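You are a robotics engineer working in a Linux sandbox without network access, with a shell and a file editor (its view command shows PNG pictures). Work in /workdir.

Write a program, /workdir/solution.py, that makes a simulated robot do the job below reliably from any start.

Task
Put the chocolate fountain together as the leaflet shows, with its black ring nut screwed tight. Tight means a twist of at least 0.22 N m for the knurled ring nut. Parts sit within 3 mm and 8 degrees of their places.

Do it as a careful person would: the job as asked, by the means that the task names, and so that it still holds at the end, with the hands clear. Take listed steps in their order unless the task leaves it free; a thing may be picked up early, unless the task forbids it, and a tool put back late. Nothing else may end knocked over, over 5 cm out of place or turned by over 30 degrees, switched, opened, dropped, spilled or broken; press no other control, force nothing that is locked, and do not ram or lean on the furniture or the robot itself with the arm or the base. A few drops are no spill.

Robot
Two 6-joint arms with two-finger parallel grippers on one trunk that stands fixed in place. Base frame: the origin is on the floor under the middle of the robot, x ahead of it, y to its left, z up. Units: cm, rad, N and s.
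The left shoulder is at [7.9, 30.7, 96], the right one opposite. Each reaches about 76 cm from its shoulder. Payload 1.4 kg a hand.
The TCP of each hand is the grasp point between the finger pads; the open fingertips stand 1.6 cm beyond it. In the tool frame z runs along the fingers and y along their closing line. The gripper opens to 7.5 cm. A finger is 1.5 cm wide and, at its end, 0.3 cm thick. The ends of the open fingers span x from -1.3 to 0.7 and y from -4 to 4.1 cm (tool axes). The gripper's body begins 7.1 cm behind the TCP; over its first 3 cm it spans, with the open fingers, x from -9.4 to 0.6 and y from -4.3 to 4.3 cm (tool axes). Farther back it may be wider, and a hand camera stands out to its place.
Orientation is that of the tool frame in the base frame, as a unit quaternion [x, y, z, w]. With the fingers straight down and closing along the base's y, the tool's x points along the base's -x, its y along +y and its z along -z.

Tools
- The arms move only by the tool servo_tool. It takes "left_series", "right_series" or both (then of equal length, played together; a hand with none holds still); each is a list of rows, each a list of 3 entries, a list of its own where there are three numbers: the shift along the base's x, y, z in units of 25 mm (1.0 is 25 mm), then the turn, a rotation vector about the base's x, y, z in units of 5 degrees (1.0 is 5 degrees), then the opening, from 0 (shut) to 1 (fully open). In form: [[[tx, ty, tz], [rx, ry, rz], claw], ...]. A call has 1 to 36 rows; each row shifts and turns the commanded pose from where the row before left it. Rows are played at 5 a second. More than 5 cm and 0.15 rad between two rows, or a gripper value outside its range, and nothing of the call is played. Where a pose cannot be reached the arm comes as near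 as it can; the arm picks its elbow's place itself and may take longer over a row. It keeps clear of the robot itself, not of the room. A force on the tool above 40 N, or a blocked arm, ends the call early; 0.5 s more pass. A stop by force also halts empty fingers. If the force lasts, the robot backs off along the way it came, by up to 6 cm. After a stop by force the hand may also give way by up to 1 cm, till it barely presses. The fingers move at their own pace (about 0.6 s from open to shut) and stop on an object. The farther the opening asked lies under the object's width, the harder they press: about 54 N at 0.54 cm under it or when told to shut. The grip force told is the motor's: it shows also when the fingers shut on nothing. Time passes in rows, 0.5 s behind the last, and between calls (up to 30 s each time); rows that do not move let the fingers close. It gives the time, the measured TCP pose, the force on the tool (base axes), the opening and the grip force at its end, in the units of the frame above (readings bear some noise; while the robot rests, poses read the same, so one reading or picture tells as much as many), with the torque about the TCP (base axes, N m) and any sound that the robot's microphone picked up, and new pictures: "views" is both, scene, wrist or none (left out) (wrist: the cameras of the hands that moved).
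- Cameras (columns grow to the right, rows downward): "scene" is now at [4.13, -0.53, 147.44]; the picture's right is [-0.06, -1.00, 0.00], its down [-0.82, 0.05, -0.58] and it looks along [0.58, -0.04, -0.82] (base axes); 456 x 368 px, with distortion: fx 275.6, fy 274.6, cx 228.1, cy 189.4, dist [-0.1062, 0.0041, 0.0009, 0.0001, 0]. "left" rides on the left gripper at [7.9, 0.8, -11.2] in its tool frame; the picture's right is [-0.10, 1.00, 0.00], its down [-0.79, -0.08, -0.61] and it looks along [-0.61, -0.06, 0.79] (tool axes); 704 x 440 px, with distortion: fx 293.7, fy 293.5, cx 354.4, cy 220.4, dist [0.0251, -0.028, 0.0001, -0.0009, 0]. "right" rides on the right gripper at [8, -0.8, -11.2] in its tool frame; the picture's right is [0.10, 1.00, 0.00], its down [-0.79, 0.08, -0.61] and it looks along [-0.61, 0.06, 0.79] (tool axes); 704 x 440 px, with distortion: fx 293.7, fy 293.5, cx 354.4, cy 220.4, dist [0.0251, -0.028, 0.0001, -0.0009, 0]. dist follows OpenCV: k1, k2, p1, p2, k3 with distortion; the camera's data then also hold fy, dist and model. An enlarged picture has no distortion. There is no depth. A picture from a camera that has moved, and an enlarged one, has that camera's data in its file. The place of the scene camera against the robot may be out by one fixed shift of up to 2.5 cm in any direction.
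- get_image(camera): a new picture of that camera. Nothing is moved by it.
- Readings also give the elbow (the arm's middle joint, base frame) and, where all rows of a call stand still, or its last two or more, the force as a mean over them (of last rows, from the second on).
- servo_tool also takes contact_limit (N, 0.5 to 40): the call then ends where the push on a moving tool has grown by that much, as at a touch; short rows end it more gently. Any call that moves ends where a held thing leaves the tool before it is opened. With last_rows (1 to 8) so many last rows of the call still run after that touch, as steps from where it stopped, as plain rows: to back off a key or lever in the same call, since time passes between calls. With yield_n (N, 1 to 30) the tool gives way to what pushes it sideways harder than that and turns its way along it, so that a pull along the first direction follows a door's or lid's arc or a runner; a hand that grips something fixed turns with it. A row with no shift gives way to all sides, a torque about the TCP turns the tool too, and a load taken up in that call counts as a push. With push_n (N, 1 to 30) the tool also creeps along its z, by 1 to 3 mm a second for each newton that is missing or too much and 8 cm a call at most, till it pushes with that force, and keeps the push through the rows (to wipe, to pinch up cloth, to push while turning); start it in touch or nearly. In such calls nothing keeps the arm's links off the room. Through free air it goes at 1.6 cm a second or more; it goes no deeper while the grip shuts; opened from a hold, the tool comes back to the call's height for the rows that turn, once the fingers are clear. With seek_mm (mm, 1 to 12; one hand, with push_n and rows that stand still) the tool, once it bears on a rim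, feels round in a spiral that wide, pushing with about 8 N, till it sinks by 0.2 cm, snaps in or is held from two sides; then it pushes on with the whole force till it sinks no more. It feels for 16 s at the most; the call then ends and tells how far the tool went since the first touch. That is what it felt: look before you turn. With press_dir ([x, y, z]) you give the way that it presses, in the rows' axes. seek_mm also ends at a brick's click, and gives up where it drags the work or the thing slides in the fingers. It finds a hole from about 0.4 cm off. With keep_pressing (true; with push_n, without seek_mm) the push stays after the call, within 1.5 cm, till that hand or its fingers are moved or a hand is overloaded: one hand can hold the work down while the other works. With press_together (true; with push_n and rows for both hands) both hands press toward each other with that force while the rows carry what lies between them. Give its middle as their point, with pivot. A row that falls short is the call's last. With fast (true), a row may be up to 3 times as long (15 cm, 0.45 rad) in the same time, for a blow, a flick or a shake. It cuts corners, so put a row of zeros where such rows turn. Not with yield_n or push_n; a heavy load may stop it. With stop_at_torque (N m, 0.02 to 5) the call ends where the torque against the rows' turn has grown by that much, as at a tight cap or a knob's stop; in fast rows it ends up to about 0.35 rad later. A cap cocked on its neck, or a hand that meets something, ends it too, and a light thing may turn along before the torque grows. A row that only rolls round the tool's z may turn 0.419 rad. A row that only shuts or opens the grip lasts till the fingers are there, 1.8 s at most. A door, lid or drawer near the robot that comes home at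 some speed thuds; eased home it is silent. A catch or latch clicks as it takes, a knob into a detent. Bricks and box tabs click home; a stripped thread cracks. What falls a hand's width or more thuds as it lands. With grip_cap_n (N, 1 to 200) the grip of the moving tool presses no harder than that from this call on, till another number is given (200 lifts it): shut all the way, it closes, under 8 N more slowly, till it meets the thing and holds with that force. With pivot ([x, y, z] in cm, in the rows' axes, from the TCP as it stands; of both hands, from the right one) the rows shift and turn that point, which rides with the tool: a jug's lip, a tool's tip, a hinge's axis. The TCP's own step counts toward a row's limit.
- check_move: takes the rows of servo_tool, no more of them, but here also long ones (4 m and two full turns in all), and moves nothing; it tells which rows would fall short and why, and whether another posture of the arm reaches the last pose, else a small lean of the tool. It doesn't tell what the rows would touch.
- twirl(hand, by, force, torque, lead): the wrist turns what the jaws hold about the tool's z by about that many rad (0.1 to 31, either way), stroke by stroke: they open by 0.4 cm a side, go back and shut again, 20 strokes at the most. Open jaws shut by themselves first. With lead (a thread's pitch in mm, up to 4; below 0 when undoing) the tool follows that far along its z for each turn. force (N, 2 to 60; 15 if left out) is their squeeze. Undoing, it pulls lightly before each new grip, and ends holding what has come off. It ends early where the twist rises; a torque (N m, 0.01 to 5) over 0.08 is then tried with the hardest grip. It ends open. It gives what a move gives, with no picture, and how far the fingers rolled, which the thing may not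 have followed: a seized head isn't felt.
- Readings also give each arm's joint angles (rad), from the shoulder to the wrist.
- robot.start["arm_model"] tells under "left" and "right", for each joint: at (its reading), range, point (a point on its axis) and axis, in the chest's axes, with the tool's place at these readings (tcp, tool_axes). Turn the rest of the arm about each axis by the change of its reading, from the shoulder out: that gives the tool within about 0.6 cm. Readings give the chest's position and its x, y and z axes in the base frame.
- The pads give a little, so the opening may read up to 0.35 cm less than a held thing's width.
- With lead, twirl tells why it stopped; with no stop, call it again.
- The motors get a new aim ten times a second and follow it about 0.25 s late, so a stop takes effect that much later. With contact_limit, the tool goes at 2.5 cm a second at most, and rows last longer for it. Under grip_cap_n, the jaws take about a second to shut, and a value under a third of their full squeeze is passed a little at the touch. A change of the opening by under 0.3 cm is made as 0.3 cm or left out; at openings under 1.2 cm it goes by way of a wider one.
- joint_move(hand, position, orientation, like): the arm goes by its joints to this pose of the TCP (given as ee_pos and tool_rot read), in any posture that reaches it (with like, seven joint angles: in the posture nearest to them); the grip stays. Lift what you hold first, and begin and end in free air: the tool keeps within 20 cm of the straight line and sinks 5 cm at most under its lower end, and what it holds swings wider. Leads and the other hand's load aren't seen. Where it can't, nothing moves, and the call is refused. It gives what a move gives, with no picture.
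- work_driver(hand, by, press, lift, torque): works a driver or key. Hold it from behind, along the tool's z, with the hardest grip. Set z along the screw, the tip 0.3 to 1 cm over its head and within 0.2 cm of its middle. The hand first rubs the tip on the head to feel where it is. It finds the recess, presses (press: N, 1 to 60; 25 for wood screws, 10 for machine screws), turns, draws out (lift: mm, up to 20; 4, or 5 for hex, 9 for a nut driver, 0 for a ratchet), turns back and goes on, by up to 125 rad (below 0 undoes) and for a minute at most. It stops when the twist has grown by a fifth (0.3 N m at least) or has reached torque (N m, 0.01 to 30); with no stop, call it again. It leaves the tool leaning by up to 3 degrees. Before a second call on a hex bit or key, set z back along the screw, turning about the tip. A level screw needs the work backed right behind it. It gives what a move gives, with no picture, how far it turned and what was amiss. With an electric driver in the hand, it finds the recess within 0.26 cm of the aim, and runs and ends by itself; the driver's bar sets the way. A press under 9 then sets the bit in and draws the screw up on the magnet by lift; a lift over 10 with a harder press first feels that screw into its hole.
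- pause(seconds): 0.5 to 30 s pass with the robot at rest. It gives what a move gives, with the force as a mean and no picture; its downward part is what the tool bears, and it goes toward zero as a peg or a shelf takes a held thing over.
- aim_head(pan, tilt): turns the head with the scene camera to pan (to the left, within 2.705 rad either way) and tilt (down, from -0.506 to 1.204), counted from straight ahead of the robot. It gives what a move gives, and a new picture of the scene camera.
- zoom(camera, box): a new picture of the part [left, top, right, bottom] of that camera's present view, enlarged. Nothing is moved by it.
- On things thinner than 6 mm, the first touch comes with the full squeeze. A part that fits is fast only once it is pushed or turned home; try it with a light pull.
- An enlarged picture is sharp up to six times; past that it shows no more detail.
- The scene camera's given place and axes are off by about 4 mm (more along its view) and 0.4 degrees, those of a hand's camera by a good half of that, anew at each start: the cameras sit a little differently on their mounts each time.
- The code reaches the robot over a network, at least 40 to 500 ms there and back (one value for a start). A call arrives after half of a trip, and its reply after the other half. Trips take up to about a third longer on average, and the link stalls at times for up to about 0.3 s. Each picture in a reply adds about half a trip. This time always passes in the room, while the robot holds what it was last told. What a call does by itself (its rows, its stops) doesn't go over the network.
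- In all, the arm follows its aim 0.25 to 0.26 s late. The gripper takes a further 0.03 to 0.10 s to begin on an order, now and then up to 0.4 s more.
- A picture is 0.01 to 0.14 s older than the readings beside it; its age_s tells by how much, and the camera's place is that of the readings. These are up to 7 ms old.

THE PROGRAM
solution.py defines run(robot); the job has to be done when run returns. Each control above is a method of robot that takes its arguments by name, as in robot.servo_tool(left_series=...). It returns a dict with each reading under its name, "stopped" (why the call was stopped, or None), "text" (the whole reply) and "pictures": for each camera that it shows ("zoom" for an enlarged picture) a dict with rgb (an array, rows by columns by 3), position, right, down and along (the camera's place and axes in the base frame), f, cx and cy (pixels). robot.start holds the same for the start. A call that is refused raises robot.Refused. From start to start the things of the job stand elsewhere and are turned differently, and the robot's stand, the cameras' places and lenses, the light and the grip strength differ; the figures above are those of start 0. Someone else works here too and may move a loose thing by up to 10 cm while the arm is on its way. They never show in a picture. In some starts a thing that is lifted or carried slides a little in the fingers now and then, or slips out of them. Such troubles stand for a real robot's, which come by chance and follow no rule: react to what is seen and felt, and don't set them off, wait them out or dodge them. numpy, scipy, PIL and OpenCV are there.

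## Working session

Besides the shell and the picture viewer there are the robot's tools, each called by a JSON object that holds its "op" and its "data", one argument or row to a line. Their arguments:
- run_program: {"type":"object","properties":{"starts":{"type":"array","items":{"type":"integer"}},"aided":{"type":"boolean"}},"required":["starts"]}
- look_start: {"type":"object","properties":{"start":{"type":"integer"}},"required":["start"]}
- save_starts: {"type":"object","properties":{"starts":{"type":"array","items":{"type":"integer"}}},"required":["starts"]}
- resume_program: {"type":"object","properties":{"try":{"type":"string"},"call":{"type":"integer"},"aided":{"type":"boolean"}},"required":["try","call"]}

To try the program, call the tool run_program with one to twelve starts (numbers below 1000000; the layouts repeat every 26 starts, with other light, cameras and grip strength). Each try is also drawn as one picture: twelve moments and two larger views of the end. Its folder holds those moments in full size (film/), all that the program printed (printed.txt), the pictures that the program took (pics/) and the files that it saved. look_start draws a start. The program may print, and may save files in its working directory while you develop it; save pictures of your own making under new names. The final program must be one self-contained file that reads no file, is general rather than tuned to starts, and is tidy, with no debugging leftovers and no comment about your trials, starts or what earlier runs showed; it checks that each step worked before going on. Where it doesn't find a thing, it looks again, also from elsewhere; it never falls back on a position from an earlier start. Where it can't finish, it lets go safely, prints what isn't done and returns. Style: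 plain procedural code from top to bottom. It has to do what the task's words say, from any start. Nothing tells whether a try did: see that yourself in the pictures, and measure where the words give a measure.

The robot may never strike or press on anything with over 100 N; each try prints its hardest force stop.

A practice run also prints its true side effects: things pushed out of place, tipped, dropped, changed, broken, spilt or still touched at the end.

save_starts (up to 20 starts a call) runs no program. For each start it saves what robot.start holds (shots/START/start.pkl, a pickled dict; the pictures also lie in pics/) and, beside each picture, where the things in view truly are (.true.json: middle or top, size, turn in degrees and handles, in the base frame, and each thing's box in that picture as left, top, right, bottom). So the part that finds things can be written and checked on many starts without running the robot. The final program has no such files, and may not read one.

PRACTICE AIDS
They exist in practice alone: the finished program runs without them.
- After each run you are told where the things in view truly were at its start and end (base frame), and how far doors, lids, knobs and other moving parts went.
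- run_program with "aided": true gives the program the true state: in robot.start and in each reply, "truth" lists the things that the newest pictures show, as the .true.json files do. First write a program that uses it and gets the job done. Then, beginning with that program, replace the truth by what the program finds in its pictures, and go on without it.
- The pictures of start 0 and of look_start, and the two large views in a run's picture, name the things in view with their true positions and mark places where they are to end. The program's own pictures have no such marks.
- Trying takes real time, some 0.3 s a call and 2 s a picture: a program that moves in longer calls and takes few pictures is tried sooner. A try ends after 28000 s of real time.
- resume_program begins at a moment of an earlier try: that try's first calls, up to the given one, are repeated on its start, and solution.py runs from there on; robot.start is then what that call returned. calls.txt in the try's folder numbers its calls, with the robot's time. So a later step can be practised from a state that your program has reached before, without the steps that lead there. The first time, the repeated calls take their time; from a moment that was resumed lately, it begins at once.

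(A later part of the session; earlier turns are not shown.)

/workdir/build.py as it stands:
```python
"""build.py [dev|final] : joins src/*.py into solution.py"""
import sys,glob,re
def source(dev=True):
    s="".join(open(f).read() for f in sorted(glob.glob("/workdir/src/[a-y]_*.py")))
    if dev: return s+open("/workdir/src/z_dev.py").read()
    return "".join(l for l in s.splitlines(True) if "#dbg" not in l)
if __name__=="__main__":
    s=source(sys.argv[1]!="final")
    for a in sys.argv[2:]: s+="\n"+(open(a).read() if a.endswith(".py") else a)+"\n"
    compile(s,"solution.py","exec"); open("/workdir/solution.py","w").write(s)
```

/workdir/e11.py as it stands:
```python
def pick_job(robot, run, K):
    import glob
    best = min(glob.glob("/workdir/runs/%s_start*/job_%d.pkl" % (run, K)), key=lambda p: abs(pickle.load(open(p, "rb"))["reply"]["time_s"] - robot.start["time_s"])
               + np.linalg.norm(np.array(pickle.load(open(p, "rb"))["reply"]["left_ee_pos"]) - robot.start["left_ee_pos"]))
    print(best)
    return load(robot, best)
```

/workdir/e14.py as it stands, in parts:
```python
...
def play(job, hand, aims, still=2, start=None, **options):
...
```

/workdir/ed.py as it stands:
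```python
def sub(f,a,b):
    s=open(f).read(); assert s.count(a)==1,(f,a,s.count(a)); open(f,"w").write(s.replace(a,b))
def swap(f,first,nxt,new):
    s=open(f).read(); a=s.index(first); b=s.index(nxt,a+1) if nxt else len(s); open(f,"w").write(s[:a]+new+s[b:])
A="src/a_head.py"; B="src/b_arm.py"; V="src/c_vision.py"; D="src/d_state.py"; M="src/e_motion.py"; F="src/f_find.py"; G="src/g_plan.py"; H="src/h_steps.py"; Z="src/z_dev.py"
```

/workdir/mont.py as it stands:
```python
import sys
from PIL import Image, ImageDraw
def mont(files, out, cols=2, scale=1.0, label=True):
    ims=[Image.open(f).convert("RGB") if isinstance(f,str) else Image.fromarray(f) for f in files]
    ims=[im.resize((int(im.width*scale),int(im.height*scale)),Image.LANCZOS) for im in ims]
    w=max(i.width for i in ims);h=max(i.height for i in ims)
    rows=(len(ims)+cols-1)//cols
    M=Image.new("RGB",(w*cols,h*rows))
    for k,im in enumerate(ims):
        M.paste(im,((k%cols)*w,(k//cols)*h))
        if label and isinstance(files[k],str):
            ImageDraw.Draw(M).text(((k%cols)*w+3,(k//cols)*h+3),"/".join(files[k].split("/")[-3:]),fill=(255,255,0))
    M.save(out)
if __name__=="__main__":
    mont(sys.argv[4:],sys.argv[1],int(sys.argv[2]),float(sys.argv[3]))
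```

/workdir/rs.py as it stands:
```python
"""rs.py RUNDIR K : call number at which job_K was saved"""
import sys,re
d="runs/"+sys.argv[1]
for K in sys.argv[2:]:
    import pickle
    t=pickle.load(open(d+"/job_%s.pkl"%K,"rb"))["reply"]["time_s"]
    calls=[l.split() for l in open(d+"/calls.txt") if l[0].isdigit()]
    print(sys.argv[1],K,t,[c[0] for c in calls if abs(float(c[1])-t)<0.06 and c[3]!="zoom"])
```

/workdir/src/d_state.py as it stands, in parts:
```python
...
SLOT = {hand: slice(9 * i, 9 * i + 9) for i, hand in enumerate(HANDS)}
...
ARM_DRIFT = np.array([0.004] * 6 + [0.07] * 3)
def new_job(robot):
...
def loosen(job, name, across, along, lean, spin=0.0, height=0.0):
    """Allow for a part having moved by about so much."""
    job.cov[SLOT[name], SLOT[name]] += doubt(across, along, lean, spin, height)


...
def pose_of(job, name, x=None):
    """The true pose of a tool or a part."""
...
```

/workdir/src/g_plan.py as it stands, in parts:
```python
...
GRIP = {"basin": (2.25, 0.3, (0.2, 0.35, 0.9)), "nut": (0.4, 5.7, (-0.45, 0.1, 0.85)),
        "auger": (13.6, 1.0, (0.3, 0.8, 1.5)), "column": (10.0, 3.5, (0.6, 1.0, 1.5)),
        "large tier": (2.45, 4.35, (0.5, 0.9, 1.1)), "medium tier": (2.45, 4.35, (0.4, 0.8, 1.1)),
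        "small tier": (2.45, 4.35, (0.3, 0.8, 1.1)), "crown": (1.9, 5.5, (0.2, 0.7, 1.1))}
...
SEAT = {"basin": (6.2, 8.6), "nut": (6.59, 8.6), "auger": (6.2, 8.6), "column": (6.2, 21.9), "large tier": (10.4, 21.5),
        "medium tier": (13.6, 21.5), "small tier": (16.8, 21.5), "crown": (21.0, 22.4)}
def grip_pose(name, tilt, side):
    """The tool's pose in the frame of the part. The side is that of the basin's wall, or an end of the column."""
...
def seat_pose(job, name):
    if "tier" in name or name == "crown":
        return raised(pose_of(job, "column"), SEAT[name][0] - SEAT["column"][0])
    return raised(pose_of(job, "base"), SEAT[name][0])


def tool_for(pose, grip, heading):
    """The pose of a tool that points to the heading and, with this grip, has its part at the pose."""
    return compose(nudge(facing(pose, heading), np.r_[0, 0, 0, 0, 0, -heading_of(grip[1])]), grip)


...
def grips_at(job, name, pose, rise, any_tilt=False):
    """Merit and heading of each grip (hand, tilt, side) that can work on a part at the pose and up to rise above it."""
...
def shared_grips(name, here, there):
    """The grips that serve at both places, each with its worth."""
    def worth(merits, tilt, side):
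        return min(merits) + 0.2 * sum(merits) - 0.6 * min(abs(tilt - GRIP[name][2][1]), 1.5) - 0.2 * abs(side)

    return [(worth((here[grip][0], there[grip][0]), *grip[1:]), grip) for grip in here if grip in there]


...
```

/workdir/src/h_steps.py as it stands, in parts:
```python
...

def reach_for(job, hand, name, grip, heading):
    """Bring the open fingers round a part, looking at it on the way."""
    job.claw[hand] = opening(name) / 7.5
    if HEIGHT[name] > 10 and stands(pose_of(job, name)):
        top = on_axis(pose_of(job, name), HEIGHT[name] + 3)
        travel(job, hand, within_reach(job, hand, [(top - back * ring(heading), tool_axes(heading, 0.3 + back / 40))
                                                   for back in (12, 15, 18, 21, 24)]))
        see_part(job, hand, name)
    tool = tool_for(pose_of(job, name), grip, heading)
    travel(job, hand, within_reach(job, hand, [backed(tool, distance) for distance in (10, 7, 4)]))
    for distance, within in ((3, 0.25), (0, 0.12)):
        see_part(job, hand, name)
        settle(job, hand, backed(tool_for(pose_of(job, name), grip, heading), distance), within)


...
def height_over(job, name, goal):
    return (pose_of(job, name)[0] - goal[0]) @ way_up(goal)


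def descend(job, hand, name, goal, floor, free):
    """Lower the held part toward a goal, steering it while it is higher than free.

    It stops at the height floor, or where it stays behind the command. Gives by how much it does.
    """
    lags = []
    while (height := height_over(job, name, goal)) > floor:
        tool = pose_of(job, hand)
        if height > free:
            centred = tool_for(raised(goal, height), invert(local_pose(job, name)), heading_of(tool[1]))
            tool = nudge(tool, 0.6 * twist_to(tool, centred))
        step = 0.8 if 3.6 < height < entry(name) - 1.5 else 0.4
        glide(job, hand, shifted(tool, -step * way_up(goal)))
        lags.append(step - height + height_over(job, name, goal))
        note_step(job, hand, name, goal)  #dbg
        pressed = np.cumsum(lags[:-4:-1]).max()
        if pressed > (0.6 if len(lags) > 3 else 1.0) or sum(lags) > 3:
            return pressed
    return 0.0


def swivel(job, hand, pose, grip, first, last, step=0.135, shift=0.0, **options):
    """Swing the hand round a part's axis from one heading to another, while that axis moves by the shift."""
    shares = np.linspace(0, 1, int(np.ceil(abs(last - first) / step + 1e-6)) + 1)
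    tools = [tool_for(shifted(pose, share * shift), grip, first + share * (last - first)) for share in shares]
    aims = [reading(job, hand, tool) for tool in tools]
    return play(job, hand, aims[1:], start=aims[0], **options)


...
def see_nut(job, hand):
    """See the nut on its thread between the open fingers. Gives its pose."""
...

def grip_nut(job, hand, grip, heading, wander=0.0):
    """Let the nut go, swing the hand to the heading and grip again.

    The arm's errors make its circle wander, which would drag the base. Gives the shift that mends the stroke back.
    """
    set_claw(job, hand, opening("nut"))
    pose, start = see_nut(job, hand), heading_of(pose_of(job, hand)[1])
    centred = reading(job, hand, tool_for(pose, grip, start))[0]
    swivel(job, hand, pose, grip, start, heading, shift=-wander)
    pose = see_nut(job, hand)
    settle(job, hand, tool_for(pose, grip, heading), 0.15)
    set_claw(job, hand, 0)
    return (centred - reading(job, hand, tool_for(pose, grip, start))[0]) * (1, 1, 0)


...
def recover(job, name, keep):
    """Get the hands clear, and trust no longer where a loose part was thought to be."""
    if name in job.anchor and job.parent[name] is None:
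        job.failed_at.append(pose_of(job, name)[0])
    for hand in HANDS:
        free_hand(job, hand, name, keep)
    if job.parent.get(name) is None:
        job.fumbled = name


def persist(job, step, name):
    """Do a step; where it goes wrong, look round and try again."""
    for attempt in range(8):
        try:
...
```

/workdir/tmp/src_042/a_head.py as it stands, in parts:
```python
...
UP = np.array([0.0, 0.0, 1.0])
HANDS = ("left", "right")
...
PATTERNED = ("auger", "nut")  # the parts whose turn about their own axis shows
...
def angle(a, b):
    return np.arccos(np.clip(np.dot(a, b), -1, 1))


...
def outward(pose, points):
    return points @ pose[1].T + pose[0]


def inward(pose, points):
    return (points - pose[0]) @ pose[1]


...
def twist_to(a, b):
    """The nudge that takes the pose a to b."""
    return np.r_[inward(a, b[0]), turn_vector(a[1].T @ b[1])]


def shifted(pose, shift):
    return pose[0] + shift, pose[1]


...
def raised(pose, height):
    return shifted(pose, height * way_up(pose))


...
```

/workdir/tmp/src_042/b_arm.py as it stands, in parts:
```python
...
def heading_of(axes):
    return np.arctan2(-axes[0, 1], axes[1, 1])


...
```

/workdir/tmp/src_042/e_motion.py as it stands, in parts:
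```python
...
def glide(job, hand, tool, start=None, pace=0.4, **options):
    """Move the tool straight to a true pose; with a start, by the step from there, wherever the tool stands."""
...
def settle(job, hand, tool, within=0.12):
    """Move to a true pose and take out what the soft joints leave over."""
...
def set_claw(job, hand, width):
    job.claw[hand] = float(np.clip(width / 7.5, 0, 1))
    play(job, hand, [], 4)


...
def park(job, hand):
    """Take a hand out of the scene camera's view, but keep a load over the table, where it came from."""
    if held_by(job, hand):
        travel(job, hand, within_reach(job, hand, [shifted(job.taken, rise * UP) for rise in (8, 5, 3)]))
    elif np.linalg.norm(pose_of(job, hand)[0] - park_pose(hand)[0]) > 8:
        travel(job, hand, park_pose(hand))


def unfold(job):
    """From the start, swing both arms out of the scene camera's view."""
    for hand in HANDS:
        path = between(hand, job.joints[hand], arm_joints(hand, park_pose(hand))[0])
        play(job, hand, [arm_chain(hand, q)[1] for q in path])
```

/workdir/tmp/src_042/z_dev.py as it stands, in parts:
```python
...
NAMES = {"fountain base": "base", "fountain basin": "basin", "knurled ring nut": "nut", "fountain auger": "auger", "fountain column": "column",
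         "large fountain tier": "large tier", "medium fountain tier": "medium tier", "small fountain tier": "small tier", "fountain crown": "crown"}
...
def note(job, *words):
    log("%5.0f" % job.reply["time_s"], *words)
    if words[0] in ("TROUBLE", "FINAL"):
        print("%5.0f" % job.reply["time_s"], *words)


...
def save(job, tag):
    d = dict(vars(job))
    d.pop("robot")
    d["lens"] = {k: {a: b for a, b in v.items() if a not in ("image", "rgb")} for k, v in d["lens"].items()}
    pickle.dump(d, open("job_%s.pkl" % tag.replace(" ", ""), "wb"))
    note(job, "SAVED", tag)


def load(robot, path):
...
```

```bash
cd /workdir && python mont.py tmp/m.png 2 0.9 runs/046_start4/dbg/074.jpg runs/046_start4/dbg/075.jpg runs/046_start4/dbg/091.jpg runs/046_start4/dbg/141.jpg; awk '{print $1,$2,$4}' runs/046_start4/calls.txt | awk '$2>415 && $2<560' | tr '\n' ';' | cut -c1-3000
```

```text
245 417.4 servo_tool;246 418.2 servo_tool;247 419.8 servo_tool;248 419.9 zoom;249 426.4 servo_tool;250 426.5 zoom;251 429.0 servo_tool;252 430.6 servo_tool;253 431.4 servo_tool;254 434.1 servo_tool;255 435.7 servo_tool;256 435.8 zoom;257 438.6 servo_tool;258 438.7 zoom;259 440.7 servo_tool;260 442.3 servo_tool;261 443.9 servo_tool;262 444.0 zoom;263 447.7 servo_tool;264 447.8 zoom;265 450.1 servo_tool;266 451.2 servo_tool;267 452.5 servo_tool;268 454.1 servo_tool;269 454.9 servo_tool;270 458.1 servo_tool;271 459.8 servo_tool;272 459.9 zoom;273 462.3 servo_tool;274 462.3 zoom;275 464.3 servo_tool;276 465.9 servo_tool;277 467.5 servo_tool;278 467.6 zoom;279 471.2 servo_tool;280 471.3 zoom;281 473.6 servo_tool;282 474.8 servo_tool;283 476.4 servo_tool;284 477.2 servo_tool;285 479.2 servo_tool;286 480.9 servo_tool;287 480.9 zoom;288 483.8 servo_tool;289 483.9 zoom;290 485.9 servo_tool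;291 487.1 servo_tool;292 488.7 servo_tool;293 490.1 servo_tool;294 490.2 zoom;295 494.0 servo_tool;296 494.1 zoom;297 496.4 servo_tool;298 497.6 servo_tool;299 498.7 servo_tool;300 500.3 servo_tool;301 501.2 servo_tool;302 502.9 servo_tool;303 504.5 servo_tool;304 504.6 zoom;305 507.6 servo_tool;306 507.7 zoom;307 509.7 servo_tool;308 511.3 servo_tool;309 512.9 servo_tool;310 513.0 zoom;311 516.8 servo_tool;312 516.9 zoom;313 519.2 servo_tool;314 520.4 servo_tool;315 522.0 servo_tool;316 522.8 servo_tool;317 524.1 servo_tool;318 525.6 servo_tool;319 525.8 zoom;320 529.1 servo_tool;321 529.2 zoom;322 531.3 servo_tool;323 532.9 servo_tool;324 534.5 servo_tool;325 534.6 zoom;326 538.2 servo_tool;327 538.3 zoom;328 540.6 servo_tool;329 541.8 servo_tool;330 543.4 servo_tool;331 544.2 servo_tool;332 545.4 servo_tool;333 547.0 servo_tool;334 547.1 zoom;335 550.6 servo_tool;336 550.7 zoom;337 552.8 servo_tool;338 554.4 servo_tool;339 556.0 servo_tool;340 557.8 servo_tool;
```

View /workdir/tmp/m.png

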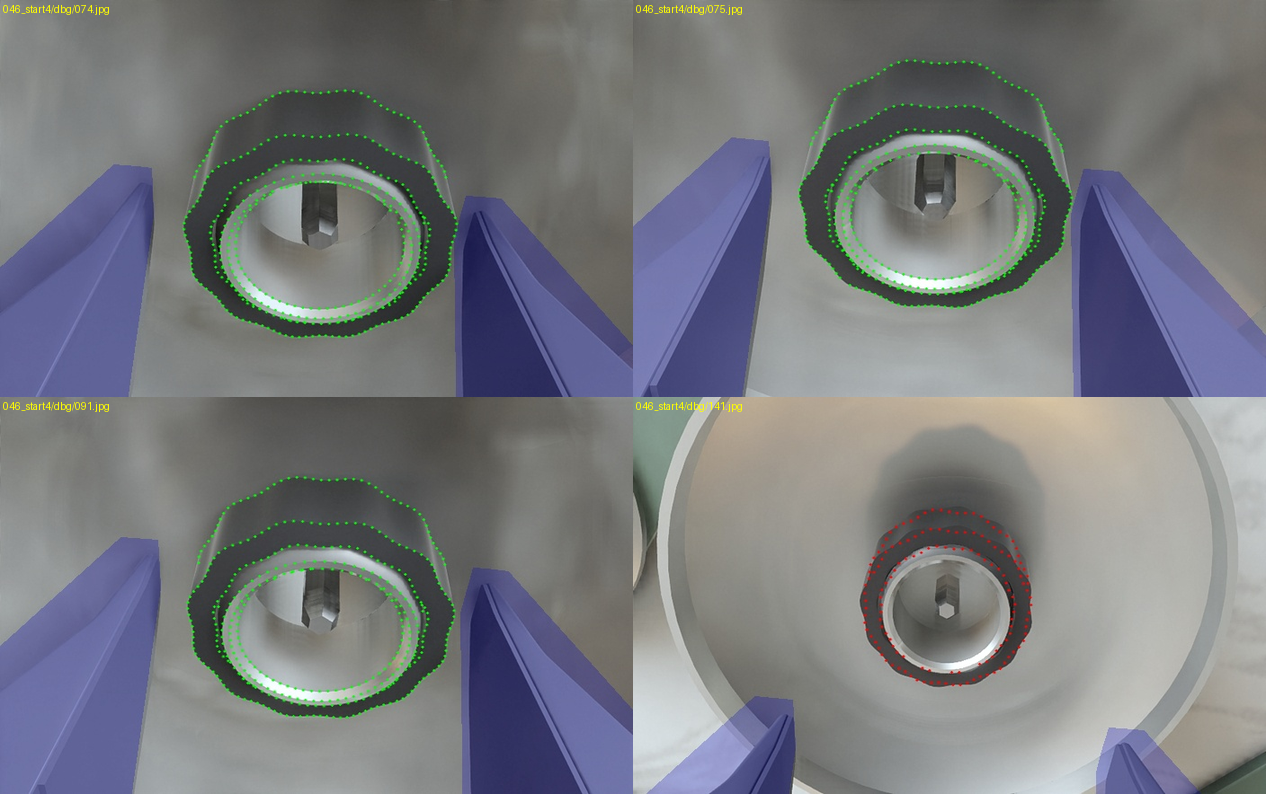

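```bash
cd /workdir && cat > e15.py <<'EOF'
def run(robot):
    job = load(robot, "/workdir/runs/046_start4/job_8.pkl")
    job.seen_at = dict(job.joints)
    hand = "right"
    job.claw[hand] = 1.0
    job.anchor["nut"] = (SEAT["nut"][0] + 0.23) * UP, np.eye(3)
    job.x[SLOT["nut"]] = 0
    job.cov[SLOT[hand], SLOT[hand]] += np.diag(ARM_DRIFT ** 2) * 9
    loosen(job, "base", 0.5, 0.02, 0.001)
    for _ in range(2):
        pose = see_nut(job, hand)
    grip = grip_pose("nut", 0.135, 0)
    for dz in (0.0, 0.3, 0.0):
        g = shifted(grip, dz * UP)
        set_claw(job, hand, 7.5)
        pose = see_nut(job, hand)
        swivel(job, hand, pose, g, heading_of(pose_of(job, hand)[1]), 2.26)
        pose = see_nut(job, hand)
        settle(job, hand, tool_for(pose, g, 2.26), 0.15)
        pose = see_nut(job, hand)
        print("dz", dz, "nut in tool", np.round(inward(pose_of(job, hand), pose[0]), 2), "lean", np.round(np.degrees(twist_to(tool_for(pose, g, 2.26), pose_of(job, hand))[3:]), 1))
        play(job, hand, [], 3)
        print("  open ", job.reply.get(hand + "_mean force"), job.reply[hand + "_torque"], np.round(job.read[hand][0], 2))
        set_claw(job, hand, 0)
        print("  shut ", job.reply.get(hand + "_mean force"), job.reply[hand + "_torque"], np.round(job.read[hand][0], 2), job.width[hand])
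        glide(job, hand, shifted(pose_of(job, hand), -0.3 * UP))
        print("  push ", job.reply.get(hand + "_mean force"), job.reply[hand + "_torque"], np.round(job.read[hand][0], 2))
        h = 2.26
        for i in range(4):
            ok = swivel(job, hand, pose, g, h, h - 0.27, 0.135, np.array([0.034, -0.023, 0]), stop_at_torque=0.3)
            h -= 0.27
            print("  h %.2f" % heading_of(pose_of(job, hand)[1]), ok, job.reply.get(hand + "_mean force"), job.reply[hand + "_torque"], np.round(job.read[hand][0], 2), job.width[hand])
            if not ok:
                break
        T = {NAMES[t["name"]]: t for t in job.robot.get_image(camera="scene")["truth"] if t["name"] in NAMES}
        print("  ", *["%s %s t%s y%s" % (n[:5], T[n]["centre"], T[n]["tilt"], T[n]["yaw"]) for n in ("base", "basin", "nut") if n in T])
EOF
python build.py dev e15.py
```

```text
(no output)
```

{"op": "resume_program", "data": {
  "try": "046_start4",
  "call": 249,
  "aided": true
}}

```text
start 4: the program ran to its end; ended at 492 s after 47 calls; force stops 0; side effects: wj basin is still touched; wj ring is still touched; picture: runs/047_start4/film.png
truly, at the start (base frame, cm): fountain base middle [41.1, -2.2, 78.3], turned -104.0 degrees; fountain basin middle [44.8, 19.2, 76.7], turned -95.0 degrees; fountain auger middle [41.7, -34.8, 82.8], turned -92.0 degrees; fountain column middle [60.9, -34.2, 82.1], turned -152.0 degrees; large fountain tier middle [52.9, -21.1, 77.1], turned -110.0 degrees; medium fountain tier middle [27.1, -21.7, 77.1], turned 145.0 degrees; small fountain tier middle [30.4, -40.4, 76.9], turned 125.0 degrees; fountain crown middle [29.9, 39.3, 76.6], turned -125.0 degrees; knurled ring nut middle [25.9, 17.6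, 75.4], turned 43.0 degrees; green draining board middle [42.5, 27.5, 74.5], turned -95.0 degrees; green peg board middle [40.5, -27.3, 75.3], turned -92.0 degrees
truly, at the end (base frame, cm): fountain base middle [41.6, -4.4, 78.3], turned -127.0 degrees; fountain basin middle [41.9, -4.6, 81.9], turned -147.0 degrees; fountain auger middle [41.7, -34.8, 82.8], turned -92.0 degrees; fountain column middle [60.9, -34.2, 82.1], turned -152.0 degrees; large fountain tier middle [52.9, -21.1, 77.1], turned -110.0 degrees; medium fountain tier middle [27.1, -21.7, 77.1], turned 145.0 degrees; small fountain tier middle [30.4, -40.4, 76.9], turned 125.0 degrees; fountain crown middle [29.9, 39.3, 76.6], turned -125.0 degrees; knurled ring nut middle [41.8, -4.6, 81.6], turned -5.0 degrees; green peg board middle [40.5, -27.3, 75.3], turned -92.0 degrees; leaflet middle [75.3, -4.8, 87.3], turned -81.0 degrees; green draining board middle [42.5, 27.5, 74.5], turned -95.0 degrees
dz 0.0 nut in tool [ 0.34 -0.11  2.02] lean [-0.5 -0.  -0.5]
  open  [1.44, 1.12, -0.13] [-0.02, 0.02, 0.01] [41.54 -2.67 82.25]
  shut  [2.57, 2.43, 0.0] [-0.29, 0.38, -0.04] [41.69 -2.5  82.26] 5.56
  push  [3.06, 2.2, 1.72] [-0.26, 0.45, 0.03] [41.68 -2.46 82.26]
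  h 2.02 True [1.39, -0.18, 0.31] [-0.27, 0.52, 0.07] [41.86 -2.78 82.28] 5.56
  h 1.75 True [4.03, 0.61, 0.84] [-0.07, 0.53, 0.07] [42.01 -3.17 82.31] 5.56
  h 1.48 True [1.66, -2.06, 0.28] [0.11, 0.4, 0.12] [42.1  -3.37 82.32] 5.56
  h 1.21 True [0.15, -3.3, 0.07] [0.27, 0.36, 0.09] [42.14 -3.44 82.31] 5.56
   base [41.5, -3.2, 78.3] t0 y-115.0 basin [41.8, -3.4, 81.9] t0 y-136.0 nut [41.7, -3.4, 81.6] t0 y118.0
dz 0.3 nut in tool [ 0.15 -0.06  2.41] lean [-0.4  0.1  0. ]
  open  [-0.18, 0.26, -0.53] [0.01, -0.02, -0.04] [42.07 -3.83 82.61]
  shut  [0.04, 0.36, 0.19] [-0.18, 0.05, 0.02] [42.25 -3.76 82.64] 5.56
  push  [1.58, 1.52, 1.25] [-0.18, 0.13, 0.04] [42.26 -3.77 82.63]
  h 2.01 True [-2.06, -1.53, 0.57] [-0.02, -0.04, 0.04] [42.3  -3.81 82.63] 5.56
  h 1.74 True [-0.78, -0.67, 0.58] [-0.03, -0.04, 0.05] [42.3  -3.81 82.64] 5.56
  h 1.47 True [-3.94, -1.84, 0.19] [0.07, -0.32, 0.14] [42.3  -3.84 82.64] 5.56
  h 1.20 True [-1.28, -0.07, 0.67] [0.04, -0.14, 0.12] [42.32 -3.89 82.65] 5.56
   base [41.5, -3.3, 78.3] t0 y-115.0 basin [41.9, -3.4, 81.9] t0 y-135.0 nut [41.8, -3.4, 81.6] t0 y56.0
dz 0.0 nut in tool [ 0.15 -0.03  2.13] lean [-0.2  0.1 -0.3]
  open  [1.28, 0.77, 0.14] [-0.01, -0.01, -0.02] [41.92 -3.65 82.27]
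  shut  [1.62, 0.83, 0.32] [-0.36, 0.32, 0.04] [42.02 -3.6  82.24] 5.54
  push  [2.32, 1.61, 0.08] [-0.4, 0.4, -0.03] [41.99 -3.51 82.22]
  h 2.02 True [2.36, -0.01, 0.23] [-0.22, 0.67, 0.06] [42.08 -3.71 82.27] 5.54
  h 1.74 True [1.65, -2.29, 0.22] [-0.02, 0.61, 0.09] [42.2  -4.25 82.26] 5.54
  h 1.48 True [1.72, -3.47, 0.1] [0.13, 0.5, 0.06] [42.25 -4.46 82.29] 5.54
  h 1.20 True [1.9, -2.82, 0.22] [0.21, 0.45, 0.12] [42.22 -4.7  82.31] 5.54
   base [41.6, -4.4, 78.3] t0 y-127.0 basin [41.9, -4.6, 81.9] t0 y-147.0 nut [41.8, -4.6, 81.6] t0 y-5.0
```

```bash
cd /workdir && cat > e16.py <<'EOF'
def probe(job, hand, grip, heading, width):
    set_claw(job, hand, 7.5)
    pose = see_nut(job, hand)
    g = shifted(grip, 0.3 * UP)
    settle(job, hand, tool_for(pose, g, heading_of(pose_of(job, hand)[1])), 0.15)
    swivel(job, hand, pose, g, heading_of(pose_of(job, hand)[1]), heading)
    for _ in range(2):
        pose = see_nut(job, hand)
        settle(job, hand, tool_for(pose, g, heading), 0.12)
    set_claw(job, hand, width)
    floor = seat_pose(job, "nut")
    out = []
    def tips():
        p = outward(pose_of(job, hand), np.array([[x, y * job.width[hand] / 2, 1.6] for x in (0, 0.7) for y in (-1, 1)]))
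        return inward(floor, p)[:, 2].min()
    aim = job.read[hand]
    for i in range(9):
        glide(job, hand, shifted(pose_of(job, hand), -0.2 * UP))
        out.append("%.2f/%.1f" % (tips(), job.reply[hand + "_mean force"][2]))
        if job.reply[hand + "_mean force"][2] > 5:
            break
    print("heading", heading, "width", width, *out)
    glide(job, hand, shifted(pose_of(job, hand), 1.2 * UP))


def run(robot):
    job = load(robot, "/workdir/runs/046_start4/job_8.pkl")
    job.seen_at = dict(job.joints)
    hand = "right"
    job.claw[hand] = 1.0
    job.anchor["nut"] = (SEAT["nut"][0] + 0.23) * UP, np.eye(3)
    job.x[SLOT["nut"]] = 0
    job.cov[SLOT[hand], SLOT[hand]] += np.diag(ARM_DRIFT ** 2) * 9
    loosen(job, "base", 0.5, 0.02, 0.001)
    for _ in range(2):
        pose = see_nut(job, hand)
    grip = grip_pose("nut", 0.135, 0)
    for heading, width in ((2.26, 7.5), (2.26, 6.3), (1.0, 7.5), (1.0, 6.3), (-0.5, 7.5)):
        probe(job, hand, grip, heading, width)
EOF
python build.py dev e16.py
```

```text
(no output)
```

{"op": "resume_program", "data": {
  "try": "046_start4",
  "call": 249,
  "aided": true
}}

```text
start 4: the program ran to its end; ended at 548 s after 100 calls; force stops 0; side effects: wj basin is still touched; picture: runs/048_start4/film.png
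truly, at the start (base frame, cm): fountain base middle [41.1, -2.2, 78.3], turned -104.0 degrees; fountain basin middle [44.8, 19.2, 76.7], turned -95.0 degrees; fountain auger middle [41.7, -34.8, 82.8], turned -92.0 degrees; fountain column middle [60.9, -34.2, 82.1], turned -152.0 degrees; large fountain tier middle [52.9, -21.1, 77.1], turned -110.0 degrees; medium fountain tier middle [27.1, -21.7, 77.1], turned 145.0 degrees; small fountain tier middle [30.4, -40.4, 76.9], turned 125.0 degrees; fountain crown middle [29.9, 39.3, 76.6], turned -125.0 degrees; knurled ring nut middle [25.9, 17.6, 75.4], turned 43.0 degrees; green draining board middle [42.5, 27.5, 74.5], turned -95.0 degrees; green peg board middle [40.5, -27.3, 75.3], turned -92.0 degrees
truly, at the end (base frame, cm): fountain base middle [41.1, -2.3, 78.3], turned -105.0 degrees; fountain basin middle [41.5, -2.3, 81.9], turned -126.0 degrees; fountain auger middle [41.7, -34.8, 82.8], turned -92.0 degrees; fountain column middle [60.9, -34.2, 82.1], turned -152.0 degrees; large fountain tier middle [52.9, -21.1, 77.1], turned -110.0 degrees; medium fountain tier middle [27.1, -21.7, 77.1], turned 145.0 degrees; small fountain tier middle [30.4, -40.4, 76.9], turned 125.0 degrees; fountain crown middle [29.9, 39.3, 76.6], turned -125.0 degrees; knurled ring nut middle [41.4, -2.3, 81.6], turned 179.0 degrees; green peg board middle [40.5, -27.3, 75.3], turned -92.0 degrees; green draining board middle [42.5, 27.5, 74.5], turned -95.0 degrees; leaflet middle [75.3, -4.8, 87.3], turned -81.0 degrees
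heading 2.26 width 7.5 0.75/0.4 0.63/0.3 0.58/1.8 0.57/3.0 0.57/3.8 0.56/4.2 0.56/4.9 0.55/6.3
heading 2.26 width 6.3 0.75/0.1 0.70/-0.2 0.65/0.7 0.58/1.4 0.57/2.3 0.56/2.1 0.56/3.3 0.55/4.5 0.54/4.8
heading 1.0 width 7.5 0.89/0.4 0.81/0.9 0.58/1.6 0.57/3.0 0.57/3.1 0.59/4.3 0.57/4.5 0.57/5.9
heading 1.0 width 6.3 0.89/0.7 0.75/0.6 0.64/0.8 0.58/2.3 0.55/3.9 0.57/3.5 0.56/4.0 0.55/5.9
heading -0.5 width 7.5 1.00/-0.1 0.97/0.5 0.75/0.5 0.73/0.4 0.56/1.4 0.56/2.2 0.55/2.9 0.54/4.0 0.53/4.9
```

```bash
cd /workdir && cat > e17.py <<'EOF'
def probe(job, hand, grip, heading):
    g = shifted(grip, 0.5 * UP)
    reach_for(job, hand, "nut", g, heading)
    for _ in range(3):
        pose = see_nut(job, hand)
        settle(job, hand, tool_for(pose, g, heading), 0.12)
    floor = seat_pose(job, "nut")
    out = []
    def tips():
        p = outward(pose_of(job, hand), np.array([[x, y * job.width[hand] / 2, 1.6] for x in (0, 0.7) for y in (-1, 1)]))
        return inward(floor, p)[:, 2].min()
    for i in range(16):
        glide(job, hand, shifted(pose_of(job, hand), -0.25 * UP))
        out.append("%.2f/%.1f" % (tips(), job.reply[hand + "_mean force"][2]))
        if job.reply[hand + "_mean force"][2] > 5:
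            break
    print(hand, "tilt %.2f" % angle(grip[1][:, 2], -UP), *out[-7:])
    glide(job, hand, shifted(pose_of(job, hand), 4 * UP))
    park(job, hand)


def run(robot):
    job = new_job(robot)
    unfold(job)
    persist(job, mount, "basin")
    persist(job, mount, "nut")
    save(job, "8")
    grips = grips_at(job, "nut", pose_of(job, "nut"), 3)
    for hand in HANDS:
        own = {g: v for g, v in grips.items() if g[0] == hand}
        if own:
            _, tilt, side = max(shared_grips("nut", own, own))[1]
            try:
                probe(job, hand, grip_pose("nut", tilt, side), own[hand, tilt, side][1])
            except Trouble as t:
                print(t)
                park(job, hand)
EOF
python build.py dev e17.py
```

```text
(no output)
```

{"op": "run_program", "data": {
  "starts": [0,1,2,3,5,6,7,8],
  "aided": true
}}

```text
start 0: the program ran to its end; ended at 270 s after 188 calls; force stops 0; side effects: none; picture: runs/049_start0/film.png
truly, at the start (base frame, cm): fountain base middle [45.9, -1.3, 78.3], turned -111.0 degrees; fountain basin middle [59.4, 28.8, 76.7], turned -88.0 degrees; fountain auger middle [57.4, -37.9, 82.8], turned -86.0 degrees; fountain column middle [77.2, -35.1, 82.1], turned -124.0 degrees; large fountain tier middle [63.4, -21.5, 77.1], turned -3.0 degrees; medium fountain tier middle [44.2, -26.1, 77.1], turned 12.0 degrees; small fountain tier middle [40.4, -41.6, 76.8], turned 161.0 degrees; fountain crown middle [44.8, 37.3, 76.6], turned 21.0 degrees; knurled ring nut middle [40.1, 20.8, 75.8], turned 113.0 degrees; green peg board middle [55.4, -30.5, 75.3], turned -86.0 degrees; green draining board middle [54.6, 28.7, 74.5], turned -88.0 degrees
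truly, at the end (base frame, cm): fountain base middle [45.9, -1.3, 78.3], turned -111.0 degrees; fountain basin middle [46.2, -1.4, 81.9], turned -129.0 degrees; fountain auger middle [57.4, -37.9, 82.8], turned -86.0 degrees; fountain column middle [77.2, -35.1, 82.1], turned -124.0 degrees; large fountain tier middle [63.4, -21.5, 77.1], turned -3.0 degrees; medium fountain tier middle [44.2, -26.1, 77.1], turned 12.0 degrees; small fountain tier middle [40.4, -41.6, 76.8], turned 161.0 degrees; fountain crown middle [44.8, 37.3, 76.6], turned 21.0 degrees; knurled ring nut middle [46.1, -1.4, 82.2], turned 91.0 degrees
left tilt 0.41 0.20/0.7 0.00/1.7 -0.01/3.4 -0.02/3.8 -0.04/4.7 -0.05/4.9 -0.07/6.8
right tilt 0.27 0.31/1.1 0.11/1.2 -0.21/1.6 -0.22/2.1 -0.24/2.8 -0.25/4.3 -0.26/5.4

start 1: the program ran to its end; ended at 337 s after 199 calls; force stops 0; side effects: none; picture: runs/049_start1/film.png
truly, at the start (base frame, cm): fountain base middle [49.4, 19.4, 78.3], turned 3.0 degrees; fountain basin middle [49.3, 44.7, 76.7], turned -85.0 degrees; fountain auger middle [45.6, -19.6, 82.8], turned -96.0 degrees; fountain column middle [62.5, -13.4, 82.1], turned 155.0 degrees; large fountain tier middle [53.2, -0.3, 77.1], turned 2.0 degrees; medium fountain tier middle [34.2, -2.6, 77.1], turned -38.0 degrees; small fountain tier middle [33.4, -21.1, 77.1], turned -101.0 degrees; fountain crown middle [31.5, 54.5, 76.6], turned 167.0 degrees; knurled ring nut middle [34.3, 33.0, 75.8], turned 13.0 degrees; green peg board middle [44.8, -12.0, 75.3], turned -96.0 degrees; green draining board middle [44.5, 44.4, 74.5], turned -85.0 degrees
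truly, at the end (base frame, cm): fountain base middle [49.4, 19.4, 78.3], turned 3.0 degrees; fountain basin middle [49.4, 19.7, 81.9], turned -126.0 degrees; fountain auger middle [45.6, -19.6, 82.8], turned -96.0 degrees; fountain column middle [62.5, -13.4, 82.1], turned 155.0 degrees; large fountain tier middle [53.2, -0.3, 77.1], turned 2.0 degrees; medium fountain tier middle [34.2, -2.6, 77.1], turned -38.0 degrees; small fountain tier middle [33.4, -21.1, 77.1], turned -101.0 degrees; fountain crown middle [31.5, 54.5, 76.6], turned 167.0 degrees; knurled ring nut middle [49.4, 19.7, 82.2], turned 32.0 degrees; green draining board middle [44.5, 44.4, 74.5], turned -85.0 degrees
left tilt 0.14 0.39/0.8 0.11/0.8 0.00/0.3 -0.23/1.8 -0.24/2.7 -0.25/4.1 -0.27/5.1
right tilt 0.81 0.25/0.8 -0.02/0.3 -0.26/0.9 -0.31/1.1 -0.32/1.3 -0.34/1.2 -0.36/1.5

start 2: the program ran to its end; ended at 381 s after 249 calls; force stops 0; side effects: none; picture: runs/049_start2/film.png
truly, at the start (base frame, cm): fountain base middle [49.0, 10.1, 78.3], turned -61.0 degrees; fountain basin middle [59.9, 36.3, 76.7], turned 28.0 degrees; fountain auger middle [56.8, -29.0, 82.8], turned -94.0 degrees; fountain column middle [70.3, -24.3, 83.1], turned -175.0 degrees; large fountain tier middle [66.7, -12.5, 77.1], turned -94.0 degrees; medium fountain tier middle [46.2, -9.8, 77.1], turned 85.0 degrees; small fountain tier middle [39.3, -28.4, 76.9], turned 146.0 degrees; fountain crown middle [40.7, 44.9, 76.6], turned -126.0 degrees; knurled ring nut middle [43.4, 33.1, 75.8], turned 77.0 degrees; green peg board middle [55.8, -21.4, 75.3], turned -94.0 degrees; green draining board middle [56.3, 39.7, 74.5], turned -79.0 degrees
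truly, at the end (base frame, cm): fountain base middle [49.0, 10.0, 78.3], turned -61.0 degrees; fountain basin middle [49.3, 10.2, 81.9], turned -4.0 degrees; fountain auger middle [56.8, -29.0, 82.8], turned -94.0 degrees; fountain column middle [70.3, -24.3, 83.1], turned -175.0 degrees; large fountain tier middle [66.7, -12.5, 77.1], turned -94.0 degrees; medium fountain tier middle [46.2, -9.8, 77.1], turned 85.0 degrees; small fountain tier middle [39.3, -28.4, 76.9], turned 146.0 degrees; fountain crown middle [40.7, 44.9, 76.6], turned -126.0 degrees; knurled ring nut middle [49.3, 10.2, 82.2], turned 48.0 degrees
basin: the left arm was stopped: stopped in row 9 (left hand): the held thing left the tool; the commanded pose is now the measured one
  105 TROUBLE 
left tilt 0.27 0.49/0.5 0.20/0.6 0.01/0.5 -0.05/2.2 -0.05/2.4 -0.07/4.0 -0.09/5.0
right tilt 0.68 -0.05/1.0 -0.04/1.4 -0.08/2.0 -0.10/2.2 -0.09/3.2 -0.13/2.9 -0.11/4.1

start 3: the program ran to its end; ended at 314 s after 189 calls; force stops 0; side effects: none; picture: runs/049_start3/film.png
truly, at the start (base frame, cm): fountain base middle [34.5, 7.3, 78.3], turned 117.0 degrees; fountain basin middle [46.7, 31.0, 76.7], turned -63.0 degrees; fountain auger middle [43.2, -34.1, 82.8], turned -96.0 degrees; fountain column middle [57.7, -7.3, 82.1], turned -168.0 degrees; large fountain tier middle [54.5, -27.6, 77.1], turned 166.0 degrees; medium fountain tier middle [28.0, -15.3, 76.8], turned 11.0 degrees; small fountain tier middle [31.4, -32.7, 77.1], turned 95.0 degrees; fountain crown middle [29.2, 46.9, 76.1], turned 29.0 degrees; knurled ring nut middle [26.9, 26.3, 75.8], turned 129.0 degrees; green peg board middle [42.4, -26.5, 75.3], turned -96.0 degrees; green draining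 board middle [41.1, 32.5, 74.5], turned -90.0 degrees
truly, at the end (base frame, cm): fountain base middle [34.5, 7.3, 78.3], turned 117.0 degrees; fountain basin middle [34.3, 7.1, 81.9], turned -100.0 degrees; fountain auger middle [43.2, -34.1, 82.8], turned -96.0 degrees; fountain column middle [57.7, -7.3, 82.1], turned -168.0 degrees; large fountain tier middle [54.5, -27.6, 77.1], turned 166.0 degrees; medium fountain tier middle [28.0, -15.3, 76.8], turned 11.0 degrees; small fountain tier middle [31.4, -32.7, 77.1], turned 95.0 degrees; fountain crown middle [29.3, 46.9, 76.1], turned 29.0 degrees; knurled ring nut middle [34.2, 7.1, 82.2], turned -156.0 degrees
left tilt 0.14 0.51/0.3 0.24/1.1 0.10/0.6 -0.13/0.9 -0.23/2.7 -0.24/3.9 -0.27/6.6
right tilt 0.27 0.26/0.6 0.04/0.6 -0.27/1.2 -0.28/3.0 -0.30/3.5 -0.32/4.8 -0.36/6.1

start 5: the program ran to its end; ended at 275 s after 187 calls; force stops 0; side effects: none; picture: runs/049_start5/film.png
truly, at the start (base frame, cm): fountain base middle [36.4, 16.0, 78.3], turned 84.0 degrees; fountain basin middle [46.9, 46.3, 76.7], turned -11.0 degrees; fountain auger middle [42.6, -20.0, 82.8], turned -90.0 degrees; fountain column middle [59.0, -7.0, 82.1], turned 106.0 degrees; large fountain tier middle [48.6, -7.5, 77.1], turned -90.0 degrees; medium fountain tier middle [28.9, 0.7, 76.8], turned 78.0 degrees; small fountain tier middle [33.5, -23.2, 77.1], turned -78.0 degrees; fountain crown middle [24.8, 49.8, 76.2], turned 84.0 degrees; knurled ring nut middle [27.4, 36.2, 75.7], turned -172.0 degrees; green peg board middle [41.1, -12.5, 75.3], turned -90.0 degrees; green draining board middle [42.2, 42.7, 74.5], turned -84.0 degrees
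truly, at the end (base frame, cm): fountain base middle [36.1, 15.6, 78.3], turned 83.0 degrees; fountain basin middle [35.8, 15.7, 81.9], turned -59.0 degrees; fountain auger middle [42.6, -20.0, 82.8], turned -90.0 degrees; fountain column middle [59.0, -7.0, 82.1], turned 106.0 degrees; large fountain tier middle [48.6, -7.5, 77.1], turned -90.0 degrees; medium fountain tier middle [28.9, 0.7, 76.8], turned 78.0 degrees; small fountain tier middle [33.5, -23.2, 77.1], turned -78.0 degrees; fountain crown middle [24.6, 49.5, 76.1], turned 93.0 degrees; knurled ring nut middle [35.8, 15.7, 82.2], turned -6.0 degrees; green draining board middle [42.2, 42.7, 74.5], turned -84.0 degrees
left tilt 0.14 0.73/0.4 0.45/0.7 0.22/0.6 -0.03/1.2 -0.05/3.2 -0.05/5.0 -0.07/7.5
right tilt 0.54 0.00/2.5 -0.01/1.6 -0.01/2.7 -0.04/3.1 -0.04/3.6 -0.06/4.4 -0.07/5.7

start 6: the program ran to its end; ended at 276 s after 188 calls; force stops 0; side effects: none; picture: runs/049_start6/film.png
truly, at the start (base frame, cm): fountain base middle [40.2, -1.5, 78.3], turned -61.0 degrees; fountain basin middle [51.2, 32.5, 76.7], turned 137.0 degrees; fountain auger middle [47.6, -35.0, 82.8], turned -90.0 degrees; fountain column middle [74.2, -27.6, 82.1], turned 49.0 degrees; large fountain tier middle [62.0, -14.2, 76.7], turned 90.0 degrees; medium fountain tier middle [46.6, -19.3, 77.1], turned -173.0 degrees; small fountain tier middle [40.3, -31.1, 77.1], turned 87.0 degrees; fountain crown middle [33.3, 32.5, 76.6], turned -161.0 degrees; knurled ring nut middle [32.5, 16.8, 75.4], turned -30.0 degrees; green peg board middle [46.1, -27.5, 75.3], turned -90.0 degrees; green draining board middle [46.5, 30.2, 74.5], turned -87.0 degrees
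truly, at the end (base frame, cm): fountain base middle [40.2, -1.5, 78.3], turned -61.0 degrees; fountain basin middle [40.6, -1.4, 81.9], turned 94.0 degrees; fountain auger middle [47.6, -35.0, 82.8], turned -90.0 degrees; fountain column middle [74.2, -27.6, 82.1], turned 49.0 degrees; large fountain tier middle [62.0, -14.2, 76.7], turned 90.0 degrees; medium fountain tier middle [46.6, -19.3, 77.1], turned -173.0 degrees; small fountain tier middle [40.3, -31.1, 77.1], turned 87.0 degrees; fountain crown middle [33.3, 32.5, 76.6], turned -161.0 degrees; knurled ring nut middle [40.5, -1.3, 82.2], turned -50.0 degrees
left tilt 0.27 0.22/0.3 -0.06/1.1 -0.23/0.5 -0.52/1.1 -0.53/2.5 -0.54/3.8 -0.56/5.2
right tilt 0.27 0.33/0.8 0.13/0.9 -0.19/0.6 -0.24/2.0 -0.25/3.1 -0.27/4.4 -0.28/5.5

start 7: the program ran to its end; ended at 338 s after 257 calls; force stops 0; side effects: none; picture: runs/049_start7/film.png
truly, at the start (base frame, cm): fountain base middle [50.3, 20.3, 78.3], turned -14.0 degrees; fountain basin middle [59.5, 47.0, 76.7], turned -169.0 degrees; fountain auger middle [56.1, -13.1, 82.8], turned -87.0 degrees; fountain column middle [64.6, -12.7, 83.1], turned -87.0 degrees; large fountain tier middle [66.2, -0.9, 77.1], turned -150.0 degrees; medium fountain tier middle [40.1, 2.3, 77.0], turned -119.0 degrees; small fountain tier middle [41.1, -11.1, 77.1], turned 101.0 degrees; fountain crown middle [39.7, 61.5, 76.1], turned 50.0 degrees; knurled ring nut middle [41.2, 40.1, 75.8], turned -50.0 degrees; green peg board middle [54.3, -5.7, 75.3], turned -87.0 degrees; green draining board middle [54.1, 48.6, 74.5], turned -83.0 degrees
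truly, at the end (base frame, cm): fountain base middle [50.3, 20.3, 78.3], turned -14.0 degrees; fountain basin middle [50.5, 20.6, 81.9], turned 167.0 degrees; fountain auger middle [56.1, -13.1, 82.8], turned -87.0 degrees; fountain column middle [64.6, -12.7, 83.1], turned -87.0 degrees; large fountain tier middle [66.2, -0.9, 77.1], turned -150.0 degrees; medium fountain tier middle [40.1, 2.3, 77.0], turned -119.0 degrees; small fountain tier middle [41.1, -11.1, 77.1], turned 101.0 degrees; fountain crown middle [39.7, 61.5, 76.1], turned 50.0 degrees; knurled ring nut middle [50.4, 20.6, 82.2], turned -77.0 degrees
basin: the left camera does not find the basin
   77 TROUBLE 
left tilt 0.14 0.77/0.6 0.56/0.6 0.35/1.9 0.33/2.6 0.31/3.6 0.26/4.7 0.25/6.4
right tilt 0.81 -0.07/0.8 -0.09/0.7 -0.10/1.2 -0.09/1.5 -0.11/2.1 -0.14/1.5 -0.14/2.0

start 8: the program ran to its end; ended at 286 s after 189 calls; force stops 0; side effects: none; picture: runs/049_start8/film.png
truly, at the start (base frame, cm): fountain base middle [48.8, 6.4, 78.3], turned 88.0 degrees; fountain basin middle [53.3, 42.3, 76.7], turned -160.0 degrees; fountain auger middle [44.9, -28.9, 82.8], turned -88.0 degrees; fountain column middle [58.1, -29.0, 83.1], turned -109.0 degrees; large fountain tier middle [59.2, -10.2, 76.7], turned -94.0 degrees; medium fountain tier middle [31.4, -9.7, 76.9], turned -88.0 degrees; small fountain tier middle [37.0, -32.5, 77.1], turned -163.0 degrees; fountain crown middle [34.2, 44.4, 76.2], turned 160.0 degrees; knurled ring nut middle [30.3, 28.8, 75.6], turned 89.0 degrees; green peg board middle [43.1, -21.5, 75.3], turned -88.0 degrees; green draining board middle [47.9, 32.0, 74.5], turned -107.0 degrees
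truly, at the end (base frame, cm): fountain base middle [48.8, 6.4, 78.3], turned 88.0 degrees; fountain basin middle [48.6, 6.4, 81.9], turned 154.0 degrees; fountain auger middle [44.9, -28.9, 82.8], turned -88.0 degrees; fountain column middle [58.1, -29.0, 83.1], turned -109.0 degrees; large fountain tier middle [59.2, -10.2, 76.7], turned -94.0 degrees; medium fountain tier middle [31.4, -9.7, 76.9], turned -88.0 degrees; small fountain tier middle [37.0, -32.5, 77.1], turned -163.0 degrees; fountain crown middle [34.2, 44.4, 76.2], turned 160.0 degrees; knurled ring nut middle [48.5, 6.5, 82.2], turned -38.0 degrees
left tilt 0.27 0.73/0.6 0.52/0.8 0.31/0.8 -0.02/0.9 -0.04/1.7 -0.06/3.5 -0.07/5.1
right tilt 0.54 -0.26/1.8 -0.29/2.7 -0.31/4.3 -0.29/3.7 -0.31/4.1 -0.35/4.8 -0.37/5.3
```

```bash
cd /workdir && cp -r src tmp/src_046 && cat > /tmp/edit2.py <<'EOF'
exec(open("ed.py").read())
sub(H, '''def grip_nut(job''', '''def feel_floor(job, hand, grip, heading):
    """Touch the basin's floor with the open fingers, as the camera may misjudge their height.

    Gives the grip mended so that they cannot rub there, which would drag the base and pass for a tight nut.
    """
    def touching():
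        return tool_for(raised(seat_pose(job, "nut"), -GRIP["nut"][0]), grip, heading)

    pressed = descend(job, hand, hand, touching(), -0.9, np.inf)
    see_nut(job, hand)
    error = height_over(job, hand, touching())
    note(job, "FLOOR %.2f pressed %.2f" % (error, pressed))  #dbg
    glide(job, hand, shifted(pose_of(job, hand), (pressed + 1) * UP))
    return shifted(grip, (np.clip(error, -0.7, 0.8) + 0.1) * UP)


def grip_nut(job''')
sub(H, '''    reach_for(job, hand, name, grip, heading)
    first, last =''', '''    reach_for(job, hand, name, grip, heading)
    grip = feel_floor(job, hand, grip, heading)
    first, last =''')
sub(H, '''        job.fumbled = name


def persist''', '''        job.fumbled = name
    elif job.parent[name] == "base":
        loosen(job, name, 0.02, 0.2, 0.01, 1.2 * (name in PATTERNED))


def persist''')
sub(H, '''    """Lower the held part toward a goal, steering it''', '''    """Lower the held part, or the hand itself, toward a goal, steering it''')
EOF
python /tmp/edit2.py && python rs.py 046_start4 8 && python rs.py 046_start7 8 && python build.py dev e11.py 'def run(robot):
    job = pick_job(robot, "046", 8)
    persist(job, screw_nut, "nut")
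    summary(job)' && for s in 5 6 10; do echo == $s; grep -A60 "DROP \(crown\|column\|nut\)" runs/046_start$s/log.txt | grep -v "^       " | grep "hits\|loose\|TAKE\|TROUBLE" | head -8 | cut -c1-250; done
```

```text
046_start4 8 197.3 ['135']
046_start7 8 300.1 ['230']
== 5
 1159 TROUBLE 
 1166 hits crown 0.38 (70,8 t20) crown 0.34 (65,22 t17) crown 0.33 (79,17 t15) crown 0.57 (41,50 t180) crown 0.40 (70,7 t19) crown 0.40 (70,8 t178) crown 0.40 (71,8 t78) crown 0.37 (69,8 t77) crown 0.36 (79,17 t18) crown 0.34 (69,23 t76) crown 0.34 (
 1166 hits
 1201 loose crown [  5.89  32.84 -17.58] 179.9 deg
 1201 TROUBLE 
 1201 hits crown 0.39 (70,7 t17) crown 0.34 (79,17 t15) crown 0.50 (41,50 t180) crown 0.40 (70,7 t19) crown 0.40 (70,8 t178) crown 0.40 (71,8 t78) crown 0.37 (70,10 t74) crown 0.37 (69,8 t77) crown 0.35 (69,23 t76) crown 0.35 (79,17 t18) crown 0.34 (
 1201 hits
 1201 loose crown [  5.84  32.78 -17.49] 179.9 deg
== 6
  625 TROUBLE 
  632 hits colum 0.50 (62,-34 t90)
  632 hits
  678 loose column [ 20.62 -33.6   -3.86] 92.2 deg
  678 TROUBLE 
  678 hits colum 0.44 (62,-34 t90)
  678 hits
  678 loose column [ 20.6  -33.59  -3.85] 92.2 deg
== 10
  151 TROUBLE 
  158 hits nut 0.34 (41,45 t147) nut 0.30 (42,46 t36) nut 0.30 (37,-20 t18)
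  158 hits
  203 hits
  203 hits
  236 loose nut [ 4.41 12.55 -4.23] 179.9 deg
  236 TROUBLE 
  236 hits nut 0.30 (41,45 t148)
```

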